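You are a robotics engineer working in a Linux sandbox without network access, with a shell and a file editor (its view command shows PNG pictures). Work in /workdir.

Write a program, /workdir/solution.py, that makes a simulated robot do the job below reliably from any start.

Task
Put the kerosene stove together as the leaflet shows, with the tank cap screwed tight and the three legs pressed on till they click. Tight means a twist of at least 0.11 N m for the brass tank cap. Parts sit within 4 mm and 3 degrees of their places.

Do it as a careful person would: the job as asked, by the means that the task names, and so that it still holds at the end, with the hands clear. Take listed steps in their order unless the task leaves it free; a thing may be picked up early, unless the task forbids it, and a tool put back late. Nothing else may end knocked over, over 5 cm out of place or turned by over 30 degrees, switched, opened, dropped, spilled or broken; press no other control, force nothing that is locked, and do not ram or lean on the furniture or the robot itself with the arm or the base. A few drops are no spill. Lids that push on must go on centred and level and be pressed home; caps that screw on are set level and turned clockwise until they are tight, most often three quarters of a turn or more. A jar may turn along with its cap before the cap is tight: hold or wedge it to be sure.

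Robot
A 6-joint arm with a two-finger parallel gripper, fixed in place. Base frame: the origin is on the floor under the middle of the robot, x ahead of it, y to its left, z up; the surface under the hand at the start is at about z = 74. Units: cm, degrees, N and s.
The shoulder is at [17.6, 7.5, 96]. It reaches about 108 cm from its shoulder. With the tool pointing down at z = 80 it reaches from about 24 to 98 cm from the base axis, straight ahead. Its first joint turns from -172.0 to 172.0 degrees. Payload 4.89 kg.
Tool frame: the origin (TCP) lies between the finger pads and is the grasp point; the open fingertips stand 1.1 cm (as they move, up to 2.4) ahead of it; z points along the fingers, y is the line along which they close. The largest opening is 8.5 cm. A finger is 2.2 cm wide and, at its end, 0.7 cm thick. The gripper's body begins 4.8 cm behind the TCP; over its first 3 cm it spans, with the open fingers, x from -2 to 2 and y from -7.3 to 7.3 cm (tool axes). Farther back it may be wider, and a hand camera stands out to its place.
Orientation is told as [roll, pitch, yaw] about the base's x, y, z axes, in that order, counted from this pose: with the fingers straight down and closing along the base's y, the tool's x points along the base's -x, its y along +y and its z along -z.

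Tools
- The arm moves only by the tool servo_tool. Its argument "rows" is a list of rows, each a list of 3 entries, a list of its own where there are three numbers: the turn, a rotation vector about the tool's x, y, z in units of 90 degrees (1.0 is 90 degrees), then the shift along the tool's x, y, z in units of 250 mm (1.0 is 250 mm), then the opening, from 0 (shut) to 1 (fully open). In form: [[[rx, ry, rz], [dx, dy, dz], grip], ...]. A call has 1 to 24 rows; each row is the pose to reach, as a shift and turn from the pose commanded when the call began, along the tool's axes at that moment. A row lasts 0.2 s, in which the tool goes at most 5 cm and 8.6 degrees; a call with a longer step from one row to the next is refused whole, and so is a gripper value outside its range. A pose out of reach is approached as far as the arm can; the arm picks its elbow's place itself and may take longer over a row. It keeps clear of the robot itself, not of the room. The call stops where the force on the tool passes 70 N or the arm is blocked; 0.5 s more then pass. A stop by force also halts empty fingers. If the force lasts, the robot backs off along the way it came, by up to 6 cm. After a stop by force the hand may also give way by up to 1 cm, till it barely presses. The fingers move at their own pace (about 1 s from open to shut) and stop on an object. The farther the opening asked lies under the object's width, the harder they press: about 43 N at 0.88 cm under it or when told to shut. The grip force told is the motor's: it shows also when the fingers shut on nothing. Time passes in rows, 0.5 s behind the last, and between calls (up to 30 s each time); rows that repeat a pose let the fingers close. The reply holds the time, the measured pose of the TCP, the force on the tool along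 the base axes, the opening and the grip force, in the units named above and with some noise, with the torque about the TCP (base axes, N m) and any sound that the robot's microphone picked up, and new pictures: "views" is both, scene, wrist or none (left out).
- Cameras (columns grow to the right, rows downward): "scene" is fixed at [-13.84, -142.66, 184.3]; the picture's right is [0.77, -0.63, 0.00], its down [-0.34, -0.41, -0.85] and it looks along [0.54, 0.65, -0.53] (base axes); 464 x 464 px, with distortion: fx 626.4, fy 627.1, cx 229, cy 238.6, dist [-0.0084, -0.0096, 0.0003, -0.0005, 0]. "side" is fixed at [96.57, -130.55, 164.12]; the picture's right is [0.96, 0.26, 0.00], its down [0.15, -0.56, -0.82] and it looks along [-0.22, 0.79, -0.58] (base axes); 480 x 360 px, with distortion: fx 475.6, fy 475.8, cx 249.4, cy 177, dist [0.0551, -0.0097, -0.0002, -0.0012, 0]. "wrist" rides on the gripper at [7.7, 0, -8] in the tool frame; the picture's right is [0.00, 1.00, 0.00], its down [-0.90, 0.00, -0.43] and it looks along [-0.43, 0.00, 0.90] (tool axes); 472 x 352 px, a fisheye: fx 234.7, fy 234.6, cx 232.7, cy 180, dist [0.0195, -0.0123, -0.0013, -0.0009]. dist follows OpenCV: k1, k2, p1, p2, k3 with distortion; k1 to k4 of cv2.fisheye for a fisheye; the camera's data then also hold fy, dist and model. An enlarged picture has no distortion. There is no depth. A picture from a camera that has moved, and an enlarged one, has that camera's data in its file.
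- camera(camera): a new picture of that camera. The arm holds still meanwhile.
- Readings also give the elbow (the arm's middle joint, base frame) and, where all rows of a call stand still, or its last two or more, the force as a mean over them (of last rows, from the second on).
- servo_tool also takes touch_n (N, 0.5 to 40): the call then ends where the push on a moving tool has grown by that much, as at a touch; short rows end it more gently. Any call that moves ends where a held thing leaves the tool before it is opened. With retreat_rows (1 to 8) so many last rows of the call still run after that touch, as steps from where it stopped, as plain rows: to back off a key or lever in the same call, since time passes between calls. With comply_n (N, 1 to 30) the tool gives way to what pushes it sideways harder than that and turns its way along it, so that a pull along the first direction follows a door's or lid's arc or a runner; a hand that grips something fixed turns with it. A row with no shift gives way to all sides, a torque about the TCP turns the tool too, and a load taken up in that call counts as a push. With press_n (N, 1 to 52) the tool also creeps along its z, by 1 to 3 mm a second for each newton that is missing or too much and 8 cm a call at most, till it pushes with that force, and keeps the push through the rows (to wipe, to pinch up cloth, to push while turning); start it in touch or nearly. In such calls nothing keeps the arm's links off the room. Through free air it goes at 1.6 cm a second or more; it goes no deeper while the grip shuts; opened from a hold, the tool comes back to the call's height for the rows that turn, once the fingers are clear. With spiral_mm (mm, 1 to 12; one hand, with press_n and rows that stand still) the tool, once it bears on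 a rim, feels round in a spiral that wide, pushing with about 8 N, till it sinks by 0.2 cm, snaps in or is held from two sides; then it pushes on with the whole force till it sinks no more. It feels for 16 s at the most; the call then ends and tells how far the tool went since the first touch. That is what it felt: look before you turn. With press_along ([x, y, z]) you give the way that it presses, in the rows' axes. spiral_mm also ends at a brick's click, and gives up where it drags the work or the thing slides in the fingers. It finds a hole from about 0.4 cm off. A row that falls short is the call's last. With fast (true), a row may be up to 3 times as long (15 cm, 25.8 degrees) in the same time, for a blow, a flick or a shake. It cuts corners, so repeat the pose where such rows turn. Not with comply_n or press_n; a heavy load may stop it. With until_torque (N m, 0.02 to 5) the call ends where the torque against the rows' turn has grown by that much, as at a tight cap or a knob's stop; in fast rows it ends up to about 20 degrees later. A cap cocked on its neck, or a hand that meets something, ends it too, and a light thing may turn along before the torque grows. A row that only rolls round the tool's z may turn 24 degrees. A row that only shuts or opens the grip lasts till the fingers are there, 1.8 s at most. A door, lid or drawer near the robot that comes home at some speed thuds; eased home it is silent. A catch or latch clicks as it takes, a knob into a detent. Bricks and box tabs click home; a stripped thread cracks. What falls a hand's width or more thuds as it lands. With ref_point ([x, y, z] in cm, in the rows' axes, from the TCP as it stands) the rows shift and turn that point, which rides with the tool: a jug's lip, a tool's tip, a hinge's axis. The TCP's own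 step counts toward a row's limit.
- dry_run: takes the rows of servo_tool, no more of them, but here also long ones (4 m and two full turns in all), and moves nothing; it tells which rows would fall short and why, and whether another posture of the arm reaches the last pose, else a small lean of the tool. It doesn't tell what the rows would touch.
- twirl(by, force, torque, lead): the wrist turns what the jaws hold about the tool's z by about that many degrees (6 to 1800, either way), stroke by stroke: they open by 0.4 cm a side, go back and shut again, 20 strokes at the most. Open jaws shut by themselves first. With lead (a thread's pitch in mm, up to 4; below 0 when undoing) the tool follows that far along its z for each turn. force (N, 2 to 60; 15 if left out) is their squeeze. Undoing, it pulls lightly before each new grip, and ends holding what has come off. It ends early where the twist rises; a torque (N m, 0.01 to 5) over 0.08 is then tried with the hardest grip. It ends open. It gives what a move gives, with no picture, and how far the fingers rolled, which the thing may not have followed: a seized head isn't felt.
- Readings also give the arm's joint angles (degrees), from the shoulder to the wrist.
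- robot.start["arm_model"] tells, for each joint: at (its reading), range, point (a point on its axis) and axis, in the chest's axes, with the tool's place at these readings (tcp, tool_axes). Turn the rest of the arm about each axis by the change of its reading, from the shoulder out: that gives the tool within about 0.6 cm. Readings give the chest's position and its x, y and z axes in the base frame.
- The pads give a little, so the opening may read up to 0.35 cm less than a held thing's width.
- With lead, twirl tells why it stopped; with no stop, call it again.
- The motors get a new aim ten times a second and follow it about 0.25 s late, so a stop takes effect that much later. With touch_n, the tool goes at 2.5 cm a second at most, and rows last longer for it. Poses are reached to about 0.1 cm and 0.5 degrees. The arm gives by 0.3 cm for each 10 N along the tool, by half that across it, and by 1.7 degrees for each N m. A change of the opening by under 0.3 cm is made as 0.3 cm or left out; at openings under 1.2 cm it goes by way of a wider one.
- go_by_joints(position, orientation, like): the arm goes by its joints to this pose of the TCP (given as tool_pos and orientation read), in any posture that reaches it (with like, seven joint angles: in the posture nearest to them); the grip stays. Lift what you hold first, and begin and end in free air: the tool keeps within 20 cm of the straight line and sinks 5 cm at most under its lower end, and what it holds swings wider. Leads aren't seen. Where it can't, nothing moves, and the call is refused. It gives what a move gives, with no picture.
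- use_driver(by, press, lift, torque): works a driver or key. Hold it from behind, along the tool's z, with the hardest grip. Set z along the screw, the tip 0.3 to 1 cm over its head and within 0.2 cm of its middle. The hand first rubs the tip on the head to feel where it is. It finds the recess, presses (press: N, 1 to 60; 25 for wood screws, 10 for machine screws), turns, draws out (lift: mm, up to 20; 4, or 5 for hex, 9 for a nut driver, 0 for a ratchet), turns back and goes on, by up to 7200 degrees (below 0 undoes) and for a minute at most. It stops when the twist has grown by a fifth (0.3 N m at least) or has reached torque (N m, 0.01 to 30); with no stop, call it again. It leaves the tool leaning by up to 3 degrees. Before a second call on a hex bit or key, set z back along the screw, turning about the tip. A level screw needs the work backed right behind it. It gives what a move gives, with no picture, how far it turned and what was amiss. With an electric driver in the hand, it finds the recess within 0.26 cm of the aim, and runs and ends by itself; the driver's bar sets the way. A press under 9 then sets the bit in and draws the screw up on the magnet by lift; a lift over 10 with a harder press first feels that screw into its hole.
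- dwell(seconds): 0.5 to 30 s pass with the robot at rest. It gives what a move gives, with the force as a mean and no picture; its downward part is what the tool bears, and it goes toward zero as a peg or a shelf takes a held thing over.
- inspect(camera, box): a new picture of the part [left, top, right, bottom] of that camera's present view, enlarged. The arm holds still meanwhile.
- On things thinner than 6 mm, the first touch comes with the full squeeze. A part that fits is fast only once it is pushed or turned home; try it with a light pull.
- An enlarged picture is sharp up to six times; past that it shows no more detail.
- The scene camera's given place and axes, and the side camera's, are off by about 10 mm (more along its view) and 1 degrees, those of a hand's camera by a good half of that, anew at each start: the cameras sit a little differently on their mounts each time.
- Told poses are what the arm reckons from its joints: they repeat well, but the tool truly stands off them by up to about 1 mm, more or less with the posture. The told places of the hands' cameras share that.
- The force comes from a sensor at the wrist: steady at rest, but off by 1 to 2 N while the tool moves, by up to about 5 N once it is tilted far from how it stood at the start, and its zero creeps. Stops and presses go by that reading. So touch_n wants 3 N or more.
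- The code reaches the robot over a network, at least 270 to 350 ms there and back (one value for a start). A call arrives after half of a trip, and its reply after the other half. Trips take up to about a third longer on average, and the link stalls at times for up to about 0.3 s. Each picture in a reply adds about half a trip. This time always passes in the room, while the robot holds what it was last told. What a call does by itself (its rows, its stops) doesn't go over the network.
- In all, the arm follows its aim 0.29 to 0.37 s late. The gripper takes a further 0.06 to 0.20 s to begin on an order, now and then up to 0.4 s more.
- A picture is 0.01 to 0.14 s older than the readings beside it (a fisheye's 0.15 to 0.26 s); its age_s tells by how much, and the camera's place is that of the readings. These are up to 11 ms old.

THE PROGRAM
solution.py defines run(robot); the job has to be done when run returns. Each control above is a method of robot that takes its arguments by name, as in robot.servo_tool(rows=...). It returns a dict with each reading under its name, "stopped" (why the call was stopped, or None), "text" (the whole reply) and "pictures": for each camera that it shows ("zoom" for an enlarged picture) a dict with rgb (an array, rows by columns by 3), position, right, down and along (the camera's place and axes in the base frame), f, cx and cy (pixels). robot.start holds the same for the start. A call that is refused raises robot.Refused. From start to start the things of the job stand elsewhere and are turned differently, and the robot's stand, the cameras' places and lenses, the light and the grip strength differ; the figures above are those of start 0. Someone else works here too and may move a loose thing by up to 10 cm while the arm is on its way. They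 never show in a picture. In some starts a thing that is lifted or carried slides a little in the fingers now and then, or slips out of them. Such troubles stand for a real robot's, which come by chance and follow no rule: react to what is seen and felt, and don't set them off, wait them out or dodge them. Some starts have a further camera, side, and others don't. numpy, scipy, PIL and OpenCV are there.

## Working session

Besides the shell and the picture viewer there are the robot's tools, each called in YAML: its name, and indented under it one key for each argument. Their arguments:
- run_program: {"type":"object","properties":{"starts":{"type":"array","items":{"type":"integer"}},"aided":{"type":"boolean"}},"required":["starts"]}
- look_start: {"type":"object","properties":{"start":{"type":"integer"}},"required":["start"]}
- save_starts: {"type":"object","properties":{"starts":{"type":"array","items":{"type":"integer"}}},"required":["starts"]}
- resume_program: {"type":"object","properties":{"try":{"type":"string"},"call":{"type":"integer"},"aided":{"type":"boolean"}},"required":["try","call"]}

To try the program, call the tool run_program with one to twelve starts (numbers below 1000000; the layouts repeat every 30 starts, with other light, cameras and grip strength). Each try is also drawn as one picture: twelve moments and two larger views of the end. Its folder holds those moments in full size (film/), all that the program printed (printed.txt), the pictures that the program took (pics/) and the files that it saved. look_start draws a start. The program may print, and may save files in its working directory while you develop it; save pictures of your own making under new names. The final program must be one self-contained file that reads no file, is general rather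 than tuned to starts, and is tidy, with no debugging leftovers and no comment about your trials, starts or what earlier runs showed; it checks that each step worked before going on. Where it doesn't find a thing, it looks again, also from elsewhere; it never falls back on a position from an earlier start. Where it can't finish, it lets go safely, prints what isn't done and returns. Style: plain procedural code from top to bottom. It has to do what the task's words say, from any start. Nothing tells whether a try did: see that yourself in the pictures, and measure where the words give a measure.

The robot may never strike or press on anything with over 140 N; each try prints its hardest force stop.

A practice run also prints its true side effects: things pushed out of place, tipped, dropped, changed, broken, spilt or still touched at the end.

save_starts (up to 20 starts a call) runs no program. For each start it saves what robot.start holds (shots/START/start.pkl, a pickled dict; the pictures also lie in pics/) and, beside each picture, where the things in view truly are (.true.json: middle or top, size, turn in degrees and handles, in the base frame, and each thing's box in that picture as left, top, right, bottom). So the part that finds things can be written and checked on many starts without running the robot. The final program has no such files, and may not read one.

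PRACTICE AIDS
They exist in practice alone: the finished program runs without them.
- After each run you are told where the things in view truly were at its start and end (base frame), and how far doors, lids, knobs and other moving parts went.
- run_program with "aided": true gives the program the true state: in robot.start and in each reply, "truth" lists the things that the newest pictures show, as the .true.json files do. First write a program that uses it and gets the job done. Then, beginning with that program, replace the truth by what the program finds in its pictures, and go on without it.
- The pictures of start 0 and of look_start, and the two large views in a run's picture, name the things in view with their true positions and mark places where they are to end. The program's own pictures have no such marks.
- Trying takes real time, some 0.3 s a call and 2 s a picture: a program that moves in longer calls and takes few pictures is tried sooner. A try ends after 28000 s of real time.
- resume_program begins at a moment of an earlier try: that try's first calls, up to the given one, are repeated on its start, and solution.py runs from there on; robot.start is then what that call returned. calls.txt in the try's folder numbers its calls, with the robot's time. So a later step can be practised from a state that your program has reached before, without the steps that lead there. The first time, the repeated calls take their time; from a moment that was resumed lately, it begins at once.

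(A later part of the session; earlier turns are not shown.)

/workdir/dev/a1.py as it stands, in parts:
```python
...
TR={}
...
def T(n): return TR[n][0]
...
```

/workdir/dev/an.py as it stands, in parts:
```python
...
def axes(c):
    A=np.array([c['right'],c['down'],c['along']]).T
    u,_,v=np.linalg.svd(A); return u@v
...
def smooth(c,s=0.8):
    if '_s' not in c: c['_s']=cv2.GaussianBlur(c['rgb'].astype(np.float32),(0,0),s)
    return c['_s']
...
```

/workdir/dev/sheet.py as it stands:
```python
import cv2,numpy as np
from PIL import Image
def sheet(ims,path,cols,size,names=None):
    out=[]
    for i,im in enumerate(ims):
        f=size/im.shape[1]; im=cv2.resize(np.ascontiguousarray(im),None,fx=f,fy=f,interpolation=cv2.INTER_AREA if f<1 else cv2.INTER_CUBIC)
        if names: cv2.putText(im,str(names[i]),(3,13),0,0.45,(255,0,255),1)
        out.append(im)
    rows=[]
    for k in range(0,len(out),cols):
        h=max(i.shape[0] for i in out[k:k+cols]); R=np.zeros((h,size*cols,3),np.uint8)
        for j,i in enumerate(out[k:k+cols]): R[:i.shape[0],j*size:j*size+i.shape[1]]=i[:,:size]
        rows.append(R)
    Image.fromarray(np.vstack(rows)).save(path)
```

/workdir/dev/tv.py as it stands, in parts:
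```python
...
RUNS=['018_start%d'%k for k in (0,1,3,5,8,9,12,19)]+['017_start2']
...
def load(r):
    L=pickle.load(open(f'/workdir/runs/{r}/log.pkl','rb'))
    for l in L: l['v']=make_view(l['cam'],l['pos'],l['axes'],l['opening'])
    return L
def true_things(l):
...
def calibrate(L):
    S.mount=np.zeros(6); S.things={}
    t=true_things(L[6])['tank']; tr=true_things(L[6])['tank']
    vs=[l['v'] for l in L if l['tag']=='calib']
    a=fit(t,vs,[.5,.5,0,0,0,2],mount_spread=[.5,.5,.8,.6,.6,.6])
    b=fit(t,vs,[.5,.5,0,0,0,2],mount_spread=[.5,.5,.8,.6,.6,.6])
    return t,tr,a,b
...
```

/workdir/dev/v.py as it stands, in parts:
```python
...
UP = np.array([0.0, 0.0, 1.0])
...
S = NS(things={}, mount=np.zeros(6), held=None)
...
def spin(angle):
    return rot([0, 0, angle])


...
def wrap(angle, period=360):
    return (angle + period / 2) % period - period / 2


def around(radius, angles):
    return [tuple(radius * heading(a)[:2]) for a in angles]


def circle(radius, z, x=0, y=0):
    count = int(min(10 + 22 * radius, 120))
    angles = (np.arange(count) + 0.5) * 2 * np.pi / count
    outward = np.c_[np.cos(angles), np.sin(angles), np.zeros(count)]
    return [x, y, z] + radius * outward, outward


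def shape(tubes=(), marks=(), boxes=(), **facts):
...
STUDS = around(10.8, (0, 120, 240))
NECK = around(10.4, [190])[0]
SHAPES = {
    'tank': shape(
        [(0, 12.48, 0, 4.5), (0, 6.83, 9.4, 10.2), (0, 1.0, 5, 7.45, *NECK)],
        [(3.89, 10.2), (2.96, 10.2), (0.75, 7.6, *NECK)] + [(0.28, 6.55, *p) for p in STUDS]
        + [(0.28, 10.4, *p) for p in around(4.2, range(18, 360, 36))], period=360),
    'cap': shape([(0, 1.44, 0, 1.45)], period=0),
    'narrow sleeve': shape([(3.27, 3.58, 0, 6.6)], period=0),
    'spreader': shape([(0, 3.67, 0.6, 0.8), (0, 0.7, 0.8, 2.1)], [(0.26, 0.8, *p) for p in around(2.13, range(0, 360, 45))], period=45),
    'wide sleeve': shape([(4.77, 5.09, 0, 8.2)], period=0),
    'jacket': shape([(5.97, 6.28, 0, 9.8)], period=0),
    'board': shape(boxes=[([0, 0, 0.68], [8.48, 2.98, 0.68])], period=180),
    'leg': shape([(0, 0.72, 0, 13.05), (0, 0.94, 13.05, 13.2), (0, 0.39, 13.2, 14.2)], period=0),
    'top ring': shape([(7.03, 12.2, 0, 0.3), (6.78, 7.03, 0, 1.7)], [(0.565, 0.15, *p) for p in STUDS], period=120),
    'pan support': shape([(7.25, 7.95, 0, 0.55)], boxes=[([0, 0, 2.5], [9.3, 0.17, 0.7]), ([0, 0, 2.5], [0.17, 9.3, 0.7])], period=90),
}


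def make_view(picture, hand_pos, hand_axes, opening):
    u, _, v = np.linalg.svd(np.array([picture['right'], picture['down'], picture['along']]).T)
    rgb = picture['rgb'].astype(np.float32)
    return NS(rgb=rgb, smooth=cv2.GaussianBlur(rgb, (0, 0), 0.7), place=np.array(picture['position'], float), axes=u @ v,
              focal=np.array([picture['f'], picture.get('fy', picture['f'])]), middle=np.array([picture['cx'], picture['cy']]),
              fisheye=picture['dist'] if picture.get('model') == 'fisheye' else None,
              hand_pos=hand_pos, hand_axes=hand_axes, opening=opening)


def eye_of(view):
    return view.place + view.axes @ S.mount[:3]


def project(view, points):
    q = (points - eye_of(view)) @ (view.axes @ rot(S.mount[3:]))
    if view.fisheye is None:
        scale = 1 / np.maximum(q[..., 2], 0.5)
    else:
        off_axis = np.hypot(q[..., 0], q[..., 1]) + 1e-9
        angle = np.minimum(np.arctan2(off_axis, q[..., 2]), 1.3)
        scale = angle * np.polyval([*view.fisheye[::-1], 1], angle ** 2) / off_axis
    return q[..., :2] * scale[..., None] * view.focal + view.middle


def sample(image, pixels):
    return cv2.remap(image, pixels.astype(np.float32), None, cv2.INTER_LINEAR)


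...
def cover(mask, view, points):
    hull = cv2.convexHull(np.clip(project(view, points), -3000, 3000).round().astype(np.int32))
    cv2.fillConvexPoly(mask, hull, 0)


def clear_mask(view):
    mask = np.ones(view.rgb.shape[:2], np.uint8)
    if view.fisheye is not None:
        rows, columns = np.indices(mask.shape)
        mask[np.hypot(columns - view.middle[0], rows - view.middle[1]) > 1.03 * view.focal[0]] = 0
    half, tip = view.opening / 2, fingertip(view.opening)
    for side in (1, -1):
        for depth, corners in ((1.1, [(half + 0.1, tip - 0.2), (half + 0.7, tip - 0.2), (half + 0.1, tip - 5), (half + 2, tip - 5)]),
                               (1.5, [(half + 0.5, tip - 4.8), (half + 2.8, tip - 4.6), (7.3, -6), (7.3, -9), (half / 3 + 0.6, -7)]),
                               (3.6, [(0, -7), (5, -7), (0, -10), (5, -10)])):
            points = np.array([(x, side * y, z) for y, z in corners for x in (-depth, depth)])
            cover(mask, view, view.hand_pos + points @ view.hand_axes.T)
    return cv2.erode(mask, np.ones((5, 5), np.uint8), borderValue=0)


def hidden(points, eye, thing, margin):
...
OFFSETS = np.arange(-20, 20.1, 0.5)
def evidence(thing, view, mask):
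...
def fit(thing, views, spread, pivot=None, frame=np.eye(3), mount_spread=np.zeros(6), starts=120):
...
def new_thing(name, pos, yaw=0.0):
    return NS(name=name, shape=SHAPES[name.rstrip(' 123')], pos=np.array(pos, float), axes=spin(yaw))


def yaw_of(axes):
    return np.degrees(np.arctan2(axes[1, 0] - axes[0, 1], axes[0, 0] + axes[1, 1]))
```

View /workdir/dev/t.png

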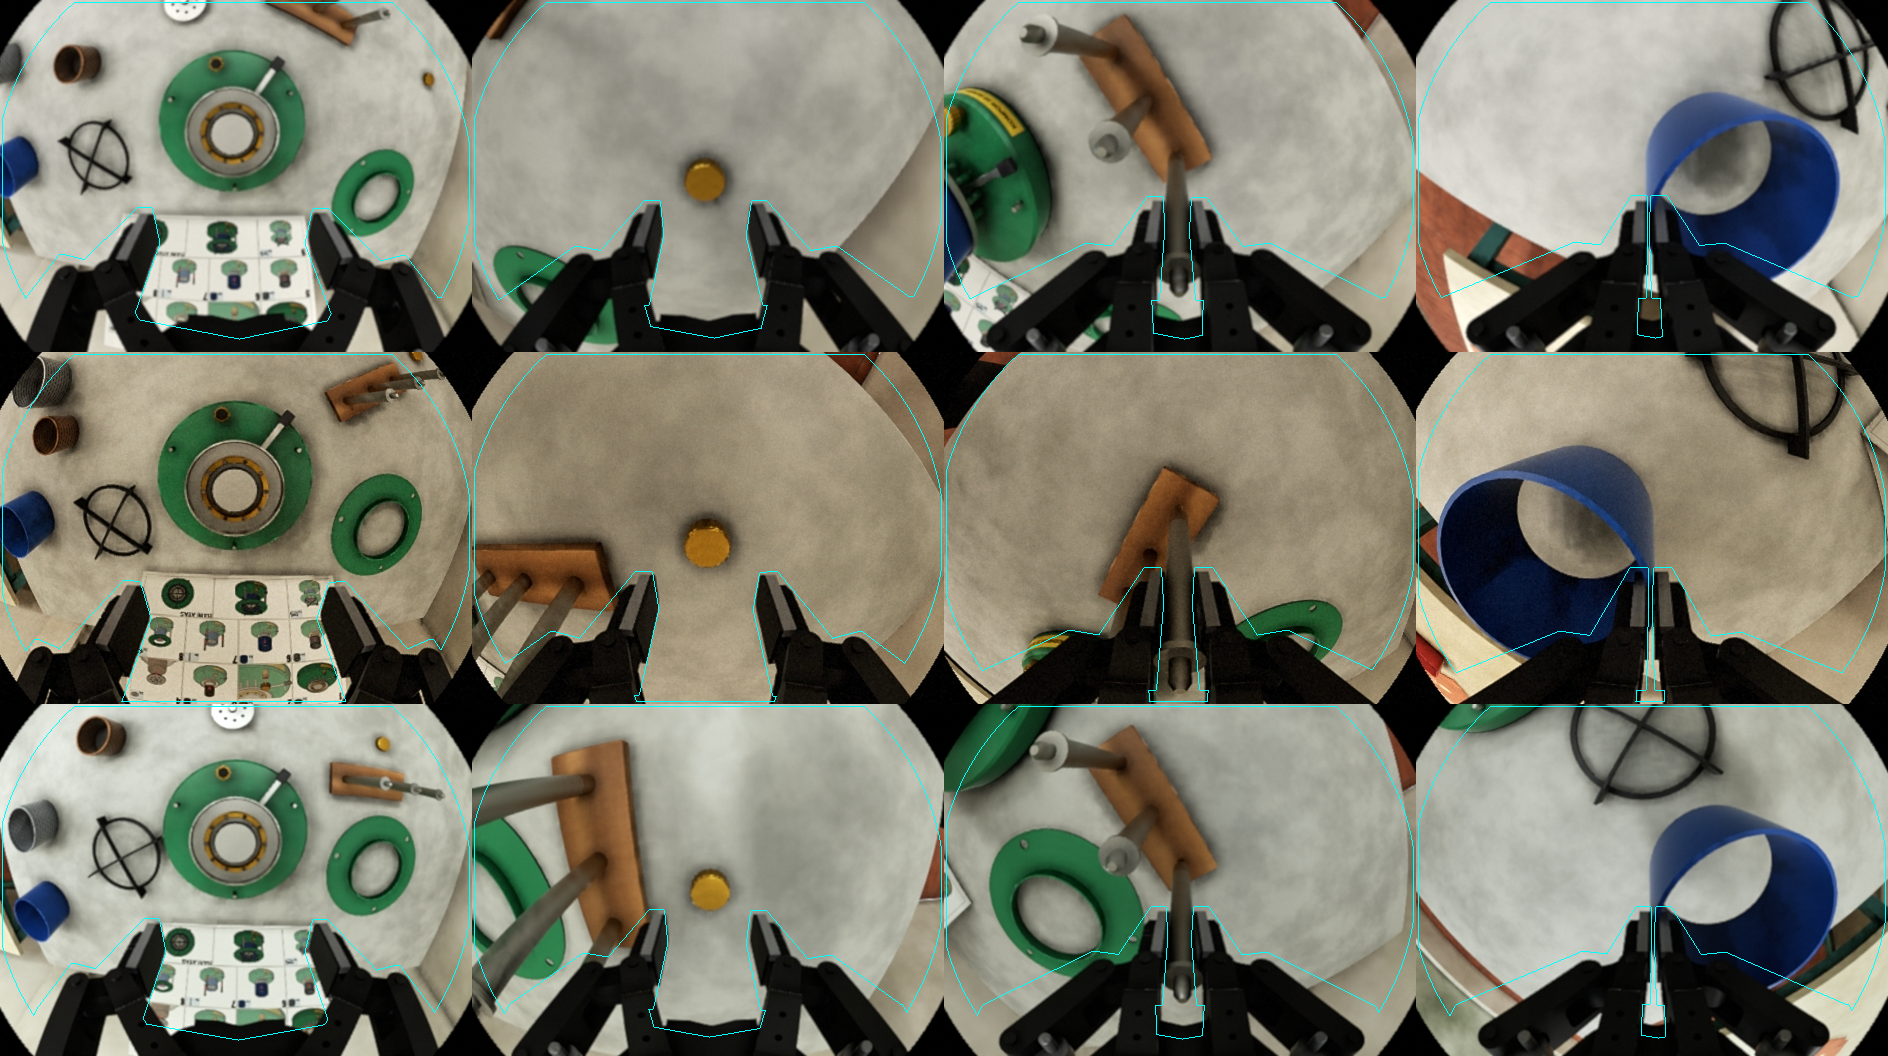

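```bash
cd /workdir/dev; sed -i 's/(3.6, \[(0, -7), (5, -7), (0, -10), (5, -10)\])/(3.6, [(0, -6.3), (5, -6.3), (0, -10), (5, -10)])/' v.py; cat > col.py <<'E'
from tv import *
import collections
def white(view):
    p=view.smooth[::4,::4].reshape(-1,3); k=(p.min(1)>0.65*p.max(1))&(p.max(1)>70); return np.median(p[k],0)
PT={'tank':[(9.5,5),(11,5)],'cap':[(0.7,.8)],'narrow sleeve':[(3.4,2),(3.4,4.5)],'spreader':[(3,.8)],'wide sleeve':[(4.9,2),(4.9,6)],'jacket':[(6.1,3),(6.1,7)],'board':[(2.2,1.4)],'top ring':[(9,.3)],'pan support':[(7.6,.3)],'leg 1':[(0,6)]}
D=collections.defaultdict(list)
for r in RUNS:
    L=load(r); calibrate(L); print(r,[tuple(white(L[i]['v']).round()) for i in (0,3,7)])
    for l in L:
        if l['tag'].split()[0] in('survey','look','hover'):
            v=l['v']; w=white(v); m=clear_mask(v); T=true_things(l)
            for n,o in T.items():
                if n in PT and o.pos[2]<76 and np.linalg.norm(o.pos-eye_of(v))<55:
                    P=np.vstack([circle(*c)[0] for c in PT[n]])+o.pos; u=project(v,P)[None]; k=sample(m,u)[0]>0
                    for q in T.values():
                        if q is not o: k&=~hidden(P,eye_of(v),q,0.2)
                    D[n].append((sample(v.smooth,u)[0]/w)[k])
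for n,v in D.items():
    v=np.vstack(v)+0.02; q=lambda a:np.percentile(a,[2,10,50,90,98])
    print(f'{n:14s} lum',q(v.mean(1)),'r/g',q(v[:,0]/v[:,1]),'b/g',q(v[:,2]/v[:,1]))
E
python3 col.py
```

```text
018_start0 [(184.0, 180.0, 168.0), (170.0, 163.0, 146.0), (178.0, 174.0, 160.0)]
018_start1 [(165.0, 166.0, 149.0), (136.0, 134.0, 114.0), (148.0, 149.0, 133.0)]
018_start3 [(173.0, 177.0, 163.0), (147.0, 150.0, 131.0), (157.0, 161.0, 147.0)]
018_start5 [(158.0, 163.0, 151.0), (139.0, 141.0, 125.0), (148.0, 153.0, 141.0)]
018_start8 [(255.0, 254.0, 234.0), (218.0, 202.0, 164.0), (228.0, 215.0, 183.0)]
018_start9 [(189.0, 186.0, 175.0), (151.0, 146.0, 130.0), (162.0, 159.0, 148.0)]
018_start12 [(184.0, 172.0, 144.0), (159.0, 145.0, 117.0), (170.0, 157.0, 130.0)]
018_start19 [(192.0, 189.0, 178.0), (161.0, 156.0, 139.0), (176.0, 174.0, 161.0)]
017_start2 [(185.0, 187.0, 175.0), (160.0, 157.0, 138.0), (179.0, 181.0, 167.0)]
narrow sleeve  lum [0.09 0.14 0.34 0.57 0.72] r/g [1.08 1.12 1.26 1.45 1.62] b/g [0.57 0.67 0.81 0.9  0.94]
spreader       lum [0.71 0.79 1.07 1.33 1.52] r/g [0.94 0.98 1.   1.02 1.03] b/g [0.92 0.96 1.02 1.06 1.15]
wide sleeve    lum [0.16 0.22 0.47 0.83 1.02] r/g [0.94 0.96 0.99 1.01 1.03] b/g [0.94 0.97 1.02 1.07 1.09]
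pan support    lum [0.05 0.08 0.18 0.33 0.52] r/g [0.93 0.97 1.01 1.09 1.18] b/g [0.72 0.82 0.93 0.99 1.03]
tank           lum [0.18 0.28 0.41 0.54 0.76] r/g [0.27 0.33 0.42 0.86 1.12] b/g [0.5  0.61 0.66 0.83 0.95]
cap            lum [0.47 0.55 0.68 1.03 1.29] r/g [0.94 1.12 1.33 1.42 1.46] b/g [0.19 0.24 0.31 0.43 0.55]
leg 1          lum [0.27 0.3  0.38 0.46 0.56] r/g [0.99 1.06 1.15 1.3  1.38] b/g [0.67 0.71 0.81 0.89 0.93]
board          lum [0.34 0.39 0.51 0.63 0.73] r/g [1.37 1.42 1.49 1.56 1.61] b/g [0.54 0.58 0.62 0.68 0.73]
top ring       lum [0.31 0.37 0.43 0.49 0.57] r/g [0.3  0.34 0.37 0.43 0.49] b/g [0.59 0.62 0.65 0.7  0.75]
jacket         lum [0.13 0.17 0.32 0.61 0.82] r/g [0.3  0.38 0.6  0.86 0.94] b/g [1.16 1.38 2.02 2.74 3.11]
```

```bash
cd /workdir/dev; python3 - <<'E'
s=open('v.py').read()
a=s.index("SHAPES = {"); b=s.index("def make_view")
s=s[:a]+'''SHAPES = {
    'tank': shape(
        [(0, 12.48, 0, 4.5), (0, 6.83, 9.45, 10.2), (0, 1.0, 5, 7.3, *NECK)],
        [(3.89, 10.15), (2.96, 10.2), (0.75, 7.65, *NECK)] + [(0.28, 6.55, *p) for p in STUDS]
        + [(0.28, 10.4, *p) for p in around(4.2, range(18, 360, 36))],
        period=360, colour='green', skin=[(10, 5), (11.7, 4)], rims=[(6.83, 10.2), (3.89, 10.2), (2.96, 10.2)]),
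    'cap': shape(
        [(0, 1.44, 0.05, 1.48)],
        period=0, colour='brass', skin=[(0.4, 1.4), (1, 0.8)], rims=[(1.44, 1.4), (1.44, 0)]),
    'narrow sleeve': shape(
        [(3.27, 3.58, 0, 6.6)],
        period=0, colour='brown', skin=[(3.4, 6.6), (3.4, 3)], rims=[(3.58, 6.6), (3.27, 6.6)]),
    'spreader': shape(
        [(0, 3.67, 0.63, 0.8), (0, 0.68, 0.8, 2.05)], [(0.26, 0.8, *p) for p in around(2.13, range(0, 360, 45))],
        period=45, colour='steel', skin=[(3.1, 0.8)], rims=[(3.67, 0.7), (2.45, 0.8), (1.8, 0.8)]),
    'wide sleeve': shape(
        [(4.77, 5.08, 0, 8.2)],
        period=0, colour='grey', skin=[(4.9, 6), (4.9, 2)], rims=[(4.77, 8.2), (5, 0)]),
    'jacket': shape(
        [(5.97, 6.28, 0, 9.8)],
        period=0, colour='blue', skin=[(6.1, 9), (6.1, 3)], rims=[(6.28, 9.8), (6.1, 0)]),
    'board': shape(
        boxes=[([0, 0, 0.68], [8.48, 2.98, 0.68])],
        period=180, colour='wood', skin=[(1.2, 1.3), (2.5, 1.3), (5, 1.3), (8, 1.3)], rims=[]),
    'leg': shape(
        [(0, 0.725, 0, 13.1), (0, 0.94, 13.1, 13.2), (0, 0.39, 13.2, 14.2)],
        period=0, colour=None, skin=[], rims=[]),
    'top ring': shape(
        [(7.03, 12.2, 0, 0.3), (6.78, 7.03, 0, 1.7)], [(0.565, 0.15, *p) for p in STUDS],
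        period=120, colour='green', skin=[(8, 0.3), (11.5, 0.3)], rims=[(12.2, 0.3), (6.78, 0)]),
    'pan support': shape(
        [(7.26, 7.95, 0, 0.53)], boxes=[([0, 0, 2.5], [9.3, 0.16, 0.66]), ([0, 0, 2.5], [0.16, 9.3, 0.66])],
        period=90, colour='black', skin=[(7.6, 0.4)], rims=[(7.95, 0.5), (7.26, 0)]),
}
# Ranges of brightness, red over green and blue over green, with the table top taken as white.
COLOURS = {
    'green': [(0.1, 0, 0.3), (1.2, 0.7, 0.95)],
    'blue': [(0.05, 0, 1.3), (1.2, 1.1, 9)],
    'brass': [(0.25, 0.9, 0), (2, 1.8, 0.52)],
    'wood': [(0.25, 1.28, 0.48), (1, 1.8, 0.8)],
    'brown': [(0.05, 1.1, 0.5), (0.8, 1.9, 0.95)],
    'grey': [(0.1, 0.88, 0.88), (0.8, 1.08, 1.17)],
    'steel': [(0.55, 0.88, 0.88), (3, 1.08, 1.25)],
    'black': [(0, 0.8, 0.65), (0.45, 1.25, 1.2)],
}


'''+s[b:]
s+='''

def tint(view, colour):
    pixels = view.smooth[::4, ::4].reshape(-1, 3)
    pale = pixels[(pixels.min(1) > 0.65 * pixels.max(1)) & (pixels.max(1) > 70)]
    rgb = view.smooth / (np.median(pale, 0) if len(pale) > 50 else 170) + 0.02
    traits = np.dstack([rgb.mean(2), rgb[..., 0] / rgb[..., 1], rgb[..., 2] / rgb[..., 1]])
    low, high = COLOURS[colour]
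    return ((traits >= low) & (traits <= high)).all(2).astype(np.float32)


def support(thing, views):
    strength = np.vstack([evidence(thing, view, clear_mask(view))[2] for view in views])
    return float(np.minimum(strength @ np.exp(-0.5 * OFFSETS ** 2), 1).sum() / (len(strength) + 5))


def colour_share(thing, views):
    points = thing.pos + np.vstack([circle(*ring)[0] for ring in thing.shape.skin]) @ thing.axes.T
    hits = []
    for view in views:
        pixels = project(view, points)[None]
        keep = sample(clear_mask(view), pixels)[0] > 0
        for other in S.things.values():
            if other.name != thing.name:
                keep &= ~hidden(points, eye_of(view), other, 0.1)
        hits += list(sample(tint(view, thing.shape.colour), pixels)[0, keep])
    return sum(hits) / (len(hits) + 3)


def likely_places(name, views, middle, reach, count):
    form, cell = new_thing(name, middle).shape, 0.3
    size = max(r for r, _ in form.skin + form.rims) + 1
    xs, ys = (np.arange(-r - size, r + size, cell) for r in reach)
    grid = np.stack([*np.meshgrid(xs, ys, indexing='ij'), np.zeros((len(xs), len(ys)))], 2) + middle
    dx, dy = np.mgrid[-int(size / cell):int(size / cell) + 1, -int(size / cell):int(size / cell) + 1] * cell
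    twice = 2 * np.arctan2(dy, dx)
    sums = np.zeros((2, 2, *grid.shape[:2]))
    for view in views:
        mask, colour = clear_mask(view), tint(view, form.colour)
        for other in S.things.values():
            for _, outer, low, high, x, y in other.shape.tubes[:6 * (other.name != name)]:
                cover(mask, view, other.pos + np.vstack([circle(outer, z, x, y)[0] for z in (low, high)]) @ other.axes.T)
        for kind, rings in enumerate((form.skin, form.rims)):
            for radius, z in rings:
                points = grid + z * UP
                pixels = project(view, points)
                weight = sample(mask, pixels) / (1 + (np.linalg.norm(points - eye_of(view), axis=2) / 45) ** 6)
                kernel = np.exp(-0.5 * ((np.hypot(dx, dy) - radius) / 0.25) ** 2)
                kernel /= kernel.sum()
                if kind == 0:
                    sums[0, 0] += cv2.filter2D(weight * sample(colour, pixels), -1, kernel)
                else:
                    flat = np.log(sample(view.smooth, pixels) + 40)
                    gx, gy = np.gradient(flat, axis=(0, 1))
                    cosine, sine, power = ((gx * gx - gy * gy).sum(2), (2 * gx * gy).sum(2), (gx * gx + gy * gy).sum(2) + 0.01)
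                    sums[1, 0] += cv2.filter2D(weight * cosine / power, -1, kernel * np.cos(twice))
                    sums[1, 0] += cv2.filter2D(weight * sine / power, -1, kernel * np.sin(twice))
                sums[kind, 1] += cv2.filter2D(weight, -1, kernel)
    shares = sums[:, 0] / (sums[:, 1] + 0.3)
    score = shares[0] * (np.maximum(shares[1], 0) if form.rims else 1)
    score[(np.abs(grid - middle)[..., :2] > reach).any(2)] = 0
    peaks = np.argwhere((score == ndimage.maximum_filter(score, 9)) & (score > 0.03))
    peaks = sorted(peaks, key=lambda p: -score[tuple(p)])[:count]
    S.dbg = [round(score[tuple(p)], 2) for p in peaks]
    return [grid[tuple(p)] for p in peaks]


def best_views(point, views, count=2):
    def merit(view):
        probes = point + np.array([(0, 0, 0), (5, 0, 0), (-5, 0, 0), (0, 5, 0), (0, -5, 0), (0, 0, 6)])
        return sample(clear_mask(view), project(view, probes)[None]).mean() ** 2 / np.linalg.norm(point - eye_of(view))
    return sorted(views, key=merit, reverse=True)[:count]


def scan_yaw(thing, views):
    start = thing.axes
    step = np.clip(thing.shape.period / 10, 0, 2.5) if thing.name != 'spreader' else 5

    def merit(angle):
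        thing.axes = start @ spin(angle)
        return support(thing, views)
    if thing.shape.period:
        thing.axes = start @ spin(max(np.arange(0, thing.shape.period, step), key=merit))


def search(name, views, middle, reach, height_spread=0.0):
    found = []
    for place in likely_places(name, views, middle, reach, 3):
        thing, near = new_thing(name, place), best_views(place, views)
        if thing.shape.tubes.size:
            fit(thing, near, [0.3, 0.3, height_spread, 0, 0, 0], starts=40)
        scan_yaw(thing, near[:1])
        thing.score = fit(thing, near, [0.4, 0.4, height_spread, 0, 0, 3], starts=40)
        thing.share = colour_share(thing, near)
        found.append(thing)
    return found
'''
open('v.py','w').write(s)
E
cat > ts.py <<'E'
from tv import *
def err(t,tr):
    return f"d={np.hypot(*(t.pos-tr.pos)[:2]):.2f} y={wrap(yaw_of(t.axes)-yaw_of(tr.axes),t.shape.period or 1e-9):+.1f}"
for r in RUNS[int(sys.argv[1])::2]:
    L=load(r); TR={}
    for l in L[:6]: TR.update(true_things(l))
    V=[l['v'] for l in L[:6]]; S.things={}; S.mount=np.zeros(6); t0=time.time()
    for v in (V[2],V[5]):
        F=search('tank',[v],np.array([70,-5,74.]),(45,75),1.0); print(r,'tank',S.dbg,[f'{t.score:.2f}/{t.share:.2f} '+err(t,TR['tank']) for t in F])
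    t,_,_,_=calibrate(L); S.things={'tank':t}
    for n in ('top ring','jacket','pan support','board','narrow sleeve','wide sleeve','cap','spreader'):
        F=search(n,V,np.array([70,-5,74.]),(45,75)); 
        if n=='board': TR[n].pos[2]=74
        print('   ',n,S.dbg,[f'{t.score:.2f}/{t.share:.2f} '+err(t,TR[n]) for t in F])
        S.things[n]=max(F,key=lambda t:t.score*t.share)
    print('   time',time.time()-t0)
E
export OMP_NUM_THREADS=1 OPENBLAS_NUM_THREADS=1; python3 ts.py 0 > o0.txt 2>&1 & python3 ts.py 1 > o1.txt 2>&1; wait; cat o0.txt o1.txt
```

```text
018_start0 tank [0.46, 0.09, 0.07] ['0.68/0.92 d=0.74 y=+0.3', '0.18/0.45 d=27.99 y=+129.4', '0.19/0.30 d=18.97 y=-25.1']
018_start0 tank [0.28, 0.03] ['0.54/0.65 d=1.01 y=+0.4', '0.19/0.31 d=22.93 y=-6.6']
    top ring [0.51, 0.05, 0.04] ['0.64/0.99 d=0.12 y=-14.0', '0.12/0.35 d=5.46 y=+46.0', '0.12/0.36 d=5.43 y=-6.5']
    jacket [0.28, 0.04] ['0.67/0.93 d=0.27 y=-0.0', '0.10/0.46 d=6.80 y=-0.0']
    pan support [0.33, 0.04, 0.04] ['0.70/0.98 d=0.08 y=+0.6', '0.43/0.00 d=30.56 y=+24.7', '0.33/0.20 d=29.72 y=+20.7']
    board [0.61, 0.59, 0.59] ['0.21/0.81 d=99.37 y=+20.2', '0.21/0.91 d=100.78 y=+20.6', '0.12/0.88 d=100.06 y=+12.4']
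    narrow sleeve [0.54, 0.12, 0.1] ['0.49/0.97 d=0.06 y=-0.0', '0.12/0.61 d=31.54 y=+0.0', '0.11/0.82 d=36.97 y=+0.0']
    wide sleeve [0.34, 0.19, 0.09] ['0.52/0.90 d=0.21 y=-0.0', '0.47/0.66 d=73.50 y=-0.0', '0.19/0.09 d=58.79 y=+0.0']
    cap [0.44] ['0.64/0.96 d=0.12 y=-0.0']
    spreader [0.24, 0.17, 0.16] ['0.09/0.98 d=8.39 y=-20.1', '0.15/0.08 d=17.53 y=-19.5', '0.60/0.98 d=0.04 y=+0.1']
   time 32.56593298912048
018_start3 tank [0.47, 0.08, 0.05] ['0.64/0.92 d=0.06 y=-0.0', '0.17/0.47 d=27.84 y=-16.5', '0.15/0.17 d=18.52 y=+165.0']
018_start3 tank [0.29, 0.03] ['0.55/0.70 d=0.39 y=-0.4', '0.13/0.26 d=13.11 y=+171.6']
    top ring [0.5, 0.04, 0.03] ['0.70/0.99 d=0.19 y=+5.5', '0.10/0.35 d=5.46 y=+18.0', '0.11/0.34 d=5.35 y=+3.0']
    jacket [0.44] ['0.60/0.99 d=0.34 y=-0.0']
    pan support [0.34, 0.06, 0.04] ['0.63/0.98 d=0.13 y=-0.5', '0.26/0.87 d=32.05 y=+11.8', '0.53/0.00 d=31.43 y=-35.4']
    board [0.56, 0.55, 0.54] ['0.52/0.45 d=0.31 y=-0.7', '0.15/0.68 d=100.46 y=+81.1', '0.38/0.42 d=2.09 y=-0.6']
    narrow sleeve [0.48, 0.11, 0.1] ['0.50/0.90 d=0.34 y=+0.0', '0.13/0.67 d=38.26 y=-0.0', '0.14/0.63 d=49.31 y=-0.0']
    wide sleeve [0.44, 0.16, 0.08] ['0.51/0.90 d=0.14 y=+0.0', '0.44/0.59 d=53.74 y=-0.0', '0.09/0.21 d=53.09 y=-0.0']
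    cap [0.47] ['0.68/0.97 d=0.17 y=-0.0']
    spreader [0.26, 0.16, 0.15] ['0.09/0.98 d=57.62 y=-10.6', '0.16/0.23 d=24.23 y=-21.5', '0.35/0.98 d=0.14 y=-6.8']
   time 33.56300354003906
018_start8 tank [0.39, 0.13, 0.06] ['0.71/0.88 d=0.67 y=-0.4', '0.18/0.66 d=27.73 y=-13.4', '0.10/0.38 d=20.86 y=-105.2']
018_start8 tank [0.31, 0.05, 0.04] ['0.57/0.70 d=0.70 y=-0.4', '0.20/0.20 d=17.31 y=+127.4', '0.19/0.30 d=21.65 y=-154.6']
    top ring [0.54, 0.05, 0.05] ['0.67/0.99 d=0.29 y=-3.0', '0.10/0.33 d=6.05 y=+17.0', '0.12/0.37 d=5.31 y=+9.5']
    jacket [0.4, 0.05] ['0.68/0.93 d=0.07 y=+0.0', '0.08/0.44 d=5.81 y=-0.0']
    pan support [0.35, 0.05] ['0.70/0.98 d=0.11 y=+0.3', '0.32/0.00 d=29.24 y=+38.9']
    board [0.62, 0.57, 0.52] ['0.52/0.46 d=0.05 y=+0.3', '0.23/0.39 d=2.73 y=-7.2', '0.31/0.33 d=4.74 y=+0.5']
    narrow sleeve [0.55, 0.07, 0.07] ['0.52/0.96 d=0.15 y=-0.0', '0.11/0.59 d=45.58 y=+0.0', '0.12/0.46 d=42.72 y=-0.0']
    wide sleeve [0.39, 0.1, 0.1] ['0.52/0.90 d=0.13 y=-0.0', '0.10/0.24 d=54.50 y=-0.0', '0.21/0.05 d=52.47 y=+0.0']
    cap [0.39] ['0.63/0.88 d=0.18 y=-0.0']
    spreader [0.24, 0.18, 0.16] ['0.08/0.98 d=35.86 y=+12.7', '0.07/0.38 d=20.64 y=+6.1', '0.14/0.36 d=19.30 y=+4.5']
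   time 31.37863826751709
018_start12 tank [0.41, 0.08, 0.07] ['0.74/0.94 d=0.53 y=-0.2', '0.17/0.62 d=29.21 y=-133.3', '0.17/0.21 d=18.58 y=+52.6']
018_start12 tank [0.34, 0.05, 0.03] ['0.56/0.73 d=0.47 y=-0.4', '0.16/0.20 d=16.85 y=+84.4', '0.12/0.17 d=20.92 y=+179.0']
    top ring [0.56, 0.04, 0.04] ['0.69/0.99 d=0.02 y=-24.0', '0.10/0.35 d=5.57 y=-1.5', '0.12/0.35 d=5.51 y=-41.5']
    jacket [0.49] ['0.56/0.96 d=0.07 y=-0.0']
    pan support [0.39, 0.11, 0.09] ['0.68/0.83 d=0.14 y=-0.6', '0.56/0.00 d=30.87 y=+6.7', '0.38/0.09 d=30.11 y=-10.6']
    board [0.51, 0.49, 0.46] ['0.52/0.48 d=0.04 y=+0.3', '0.36/0.41 d=2.19 y=+0.4', '0.18/0.41 d=3.57 y=-8.0']
    narrow sleeve [0.51, 0.12, 0.1] ['0.56/0.96 d=0.10 y=-0.0', '0.16/0.65 d=54.86 y=-0.0', '0.14/0.76 d=35.32 y=+0.0']
    wide sleeve [0.42, 0.16, 0.12] ['0.57/0.91 d=0.10 y=-0.0', '0.20/0.48 d=29.36 y=+0.0', '0.18/0.58 d=9.57 y=-0.0']
    cap [0.42] ['0.69/0.96 d=0.13 y=-0.0']
    spreader [0.23, 0.17, 0.17] ['0.09/0.98 d=43.82 y=+19.2', '0.61/0.98 d=0.10 y=-0.3', '0.09/0.84 d=31.67 y=+1.1']
   time 31.370327711105347
017_start2 tank [0.4, 0.11, 0.06] ['0.56/0.87 d=0.66 y=-0.1', '0.15/0.65 d=30.15 y=-58.1', '0.15/0.23 d=18.77 y=+20.6']
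017_start2 tank [0.13, 0.03] ['0.44/0.74 d=0.64 y=-0.1', '0.20/0.33 d=28.55 y=-19.1']
    top ring [0.5, 0.05, 0.05] ['0.62/0.99 d=0.14 y=+25.0', '0.10/0.35 d=5.63 y=-7.5', '0.11/0.35 d=5.56 y=+10.0']
    jacket [0.18] ['0.66/0.93 d=0.40 y=-0.0']
    pan support [0.28, 0.06, 0.03] ['0.66/0.85 d=0.20 y=+0.0', '0.39/0.00 d=28.12 y=-16.2', '0.12/0.26 d=25.97 y=+19.8']
    board [0.72, 0.72, 0.72] ['0.06/0.83 d=74.81 y=+21.2', '0.08/0.78 d=70.72 y=+84.8', '0.07/0.81 d=69.58 y=+24.6']
    narrow sleeve [0.49, 0.11, 0.1] ['0.43/0.95 d=0.16 y=+0.0', '0.07/0.80 d=27.63 y=+0.0', '0.11/0.61 d=30.20 y=-0.0']
    wide sleeve [0.35, 0.21, 0.11] ['0.52/0.92 d=0.31 y=+0.0', '0.40/0.93 d=73.77 y=+0.0', '0.16/0.10 d=52.66 y=-0.0']
    cap [0.36] ['0.57/0.95 d=0.12 y=-0.0']
    spreader [0.22, 0.18, 0.15] ['0.10/0.82 d=29.67 y=-19.8', '0.09/0.31 d=22.68 y=-22.5', '0.45/0.98 d=0.12 y=-0.1']
   time 29.677800178527832
018_start1 tank [0.43, 0.1, 0.04] ['0.60/0.88 d=0.87 y=-0.0', '0.17/0.55 d=27.44 y=-119.1', '0.11/0.15 d=20.01 y=-94.7']
018_start1 tank [0.34, 0.04, 0.03] ['0.46/0.73 d=0.53 y=-0.0', '0.10/0.25 d=18.98 y=-161.9', '0.15/0.14 d=15.79 y=-101.8']
    top ring [0.55, 0.04, 0.04] ['0.55/0.99 d=0.22 y=-11.5', '0.09/0.33 d=5.64 y=+11.0', '0.09/0.34 d=5.65 y=+46.0']
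    jacket [0.42] ['0.55/0.95 d=0.45 y=+0.0']
    pan support [0.32, 0.06] ['0.61/0.93 d=0.17 y=+0.6', '0.29/0.84 d=30.02 y=-38.9']
    board [0.66, 0.65, 0.65] ['0.21/0.96 d=99.28 y=+0.7', '0.08/0.91 d=98.74 y=+15.2', '0.06/0.96 d=99.56 y=+25.6']
    narrow sleeve [0.52, 0.09, 0.09] ['0.42/0.91 d=0.19 y=-0.0', '0.13/0.52 d=30.12 y=-0.0', '0.14/0.52 d=29.97 y=-0.0']
    wide sleeve [0.38, 0.1, 0.1] ['0.43/0.90 d=0.47 y=+0.0', '0.11/0.47 d=14.74 y=-0.0', '0.10/0.62 d=30.04 y=-0.0']
    cap [0.46] ['0.57/0.97 d=0.26 y=+0.0']
    spreader [0.23, 0.18, 0.14] ['0.07/0.98 d=58.17 y=-20.9', '0.14/0.43 d=19.68 y=-12.2', '0.09/0.80 d=27.06 y=+2.0']
   time 34.81054449081421
018_start5 tank [0.44, 0.07, 0.04] ['0.65/0.91 d=0.26 y=-0.1', '0.17/0.50 d=29.51 y=-142.6', '0.17/0.18 d=18.07 y=+94.9']
018_start5 tank [0.3, 0.03] ['0.54/0.70 d=0.35 y=-0.3', '0.14/0.24 d=13.69 y=-143.0']
    top ring [0.5, 0.04, 0.04] ['0.61/0.99 d=0.15 y=-14.5', '0.12/0.34 d=5.62 y=+10.5', '0.12/0.37 d=5.53 y=-17.0']
    jacket [0.31, 0.04] ['0.64/0.97 d=0.34 y=+0.0', '0.10/0.43 d=6.82 y=+0.0']
    pan support [0.3, 0.04] ['0.63/0.97 d=0.10 y=+0.4', '0.34/0.86 d=30.58 y=-23.4']
    board [0.56, 0.54, 0.54] ['0.23/0.70 d=100.49 y=+32.9', '0.08/0.77 d=103.61 y=-62.6', '0.06/0.84 d=106.38 y=+51.9']
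    narrow sleeve [0.51, 0.12, 0.12] ['0.51/0.96 d=0.11 y=+0.0', '0.10/0.74 d=39.04 y=+0.0', '0.11/0.60 d=36.15 y=+0.0']
    wide sleeve [0.44, 0.22, 0.11] ['0.47/0.91 d=0.10 y=+0.0', '0.44/0.71 d=53.26 y=+0.0', '0.12/0.31 d=53.80 y=+0.0']
    cap [0.45] ['0.61/0.97 d=0.13 y=-0.0']
    spreader [0.22, 0.17, 0.15] ['0.06/0.98 d=59.08 y=-19.3', '0.08/0.25 d=9.31 y=+13.8', '0.34/0.98 d=0.11 y=+14.5']
   time 32.83955144882202
018_start9 tank [0.34, 0.11, 0.05] ['0.69/0.76 d=0.19 y=-0.7', '0.17/0.64 d=28.99 y=-140.8', '0.17/0.20 d=17.67 y=+13.7']
018_start9 tank [0.33, 0.05, 0.03] ['0.57/0.72 d=0.46 y=-0.6', '0.18/0.20 d=17.83 y=-176.7', '0.23/0.31 d=23.27 y=-15.8']
    top ring [0.54, 0.05, 0.05] ['0.61/0.99 d=0.10 y=-6.5', '0.10/0.36 d=5.53 y=-9.0', '0.11/0.35 d=5.51 y=-11.5']
    jacket [0.45] ['0.61/0.95 d=0.33 y=-0.0']
    pan support [0.34, 0.05] ['0.59/0.92 d=0.14 y=+0.5', '0.03/0.00 d=29.47 y=+4.9']
    board [0.59, 0.58, 0.58] ['0.24/0.93 d=103.04 y=-4.5', '0.19/0.96 d=104.36 y=-0.9', '0.06/0.93 d=101.56 y=+26.7']
    narrow sleeve [0.48, 0.1, 0.08] ['0.45/0.96 d=0.09 y=-0.0', '0.15/0.61 d=35.29 y=+0.0', '0.14/0.61 d=39.13 y=+0.0']
    wide sleeve [0.4, 0.09, 0.07] ['0.52/0.86 d=0.37 y=+0.0', '0.10/0.61 d=32.28 y=-0.0', '0.18/0.00 d=44.60 y=-0.0']
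    cap [0.42] ['0.60/0.96 d=0.04 y=+0.0']
    spreader [0.2, 0.16, 0.16] ['0.11/0.81 d=40.36 y=-16.4', '0.10/0.52 d=18.95 y=-16.6', '0.40/0.98 d=0.05 y=+0.7']
   time 30.437124967575073
018_start19 tank [0.41, 0.08, 0.07] ['0.57/0.92 d=0.56 y=+0.1', '0.17/0.43 d=32.40 y=+138.7', '0.12/0.38 d=30.88 y=-128.8']
018_start19 tank [0.35, 0.04] ['0.47/0.75 d=0.67 y=+0.3', '0.17/0.18 d=18.68 y=+124.8']
    top ring [0.47, 0.04, 0.04] ['0.51/0.99 d=0.34 y=+31.5', '0.10/0.38 d=5.28 y=+34.0', '0.10/0.35 d=5.40 y=+41.5']
    jacket [0.38] ['0.51/0.94 d=0.49 y=-0.0']
    pan support [0.28, 0.06, 0.03] ['0.58/0.88 d=0.07 y=+0.5', '0.18/0.73 d=32.06 y=+18.9', '0.10/0.36 d=38.85 y=-13.5']
    board [0.5, 0.49, 0.48] ['0.31/0.40 d=0.24 y=+0.5', '0.42/0.76 d=87.95 y=-67.1', '0.25/0.81 d=89.11 y=-65.9']
    narrow sleeve [0.48, 0.09, 0.08] ['0.44/0.83 d=0.27 y=-0.0', '0.12/0.59 d=42.00 y=-0.0', '0.14/0.58 d=48.04 y=+0.0']
    wide sleeve [0.38, 0.08, 0.07] ['0.46/0.88 d=0.47 y=-0.0', '0.17/0.00 d=63.78 y=-0.0', '0.12/0.69 d=4.09 y=-0.0']
    cap [0.41] ['0.58/0.86 d=0.42 y=+0.0']
    spreader [0.24, 0.19, 0.14] ['0.07/0.98 d=51.58 y=+21.4', '0.15/0.21 d=23.14 y=+6.3', '0.32/0.98 d=0.25 y=+3.2']
   time 30.402646780014038
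```

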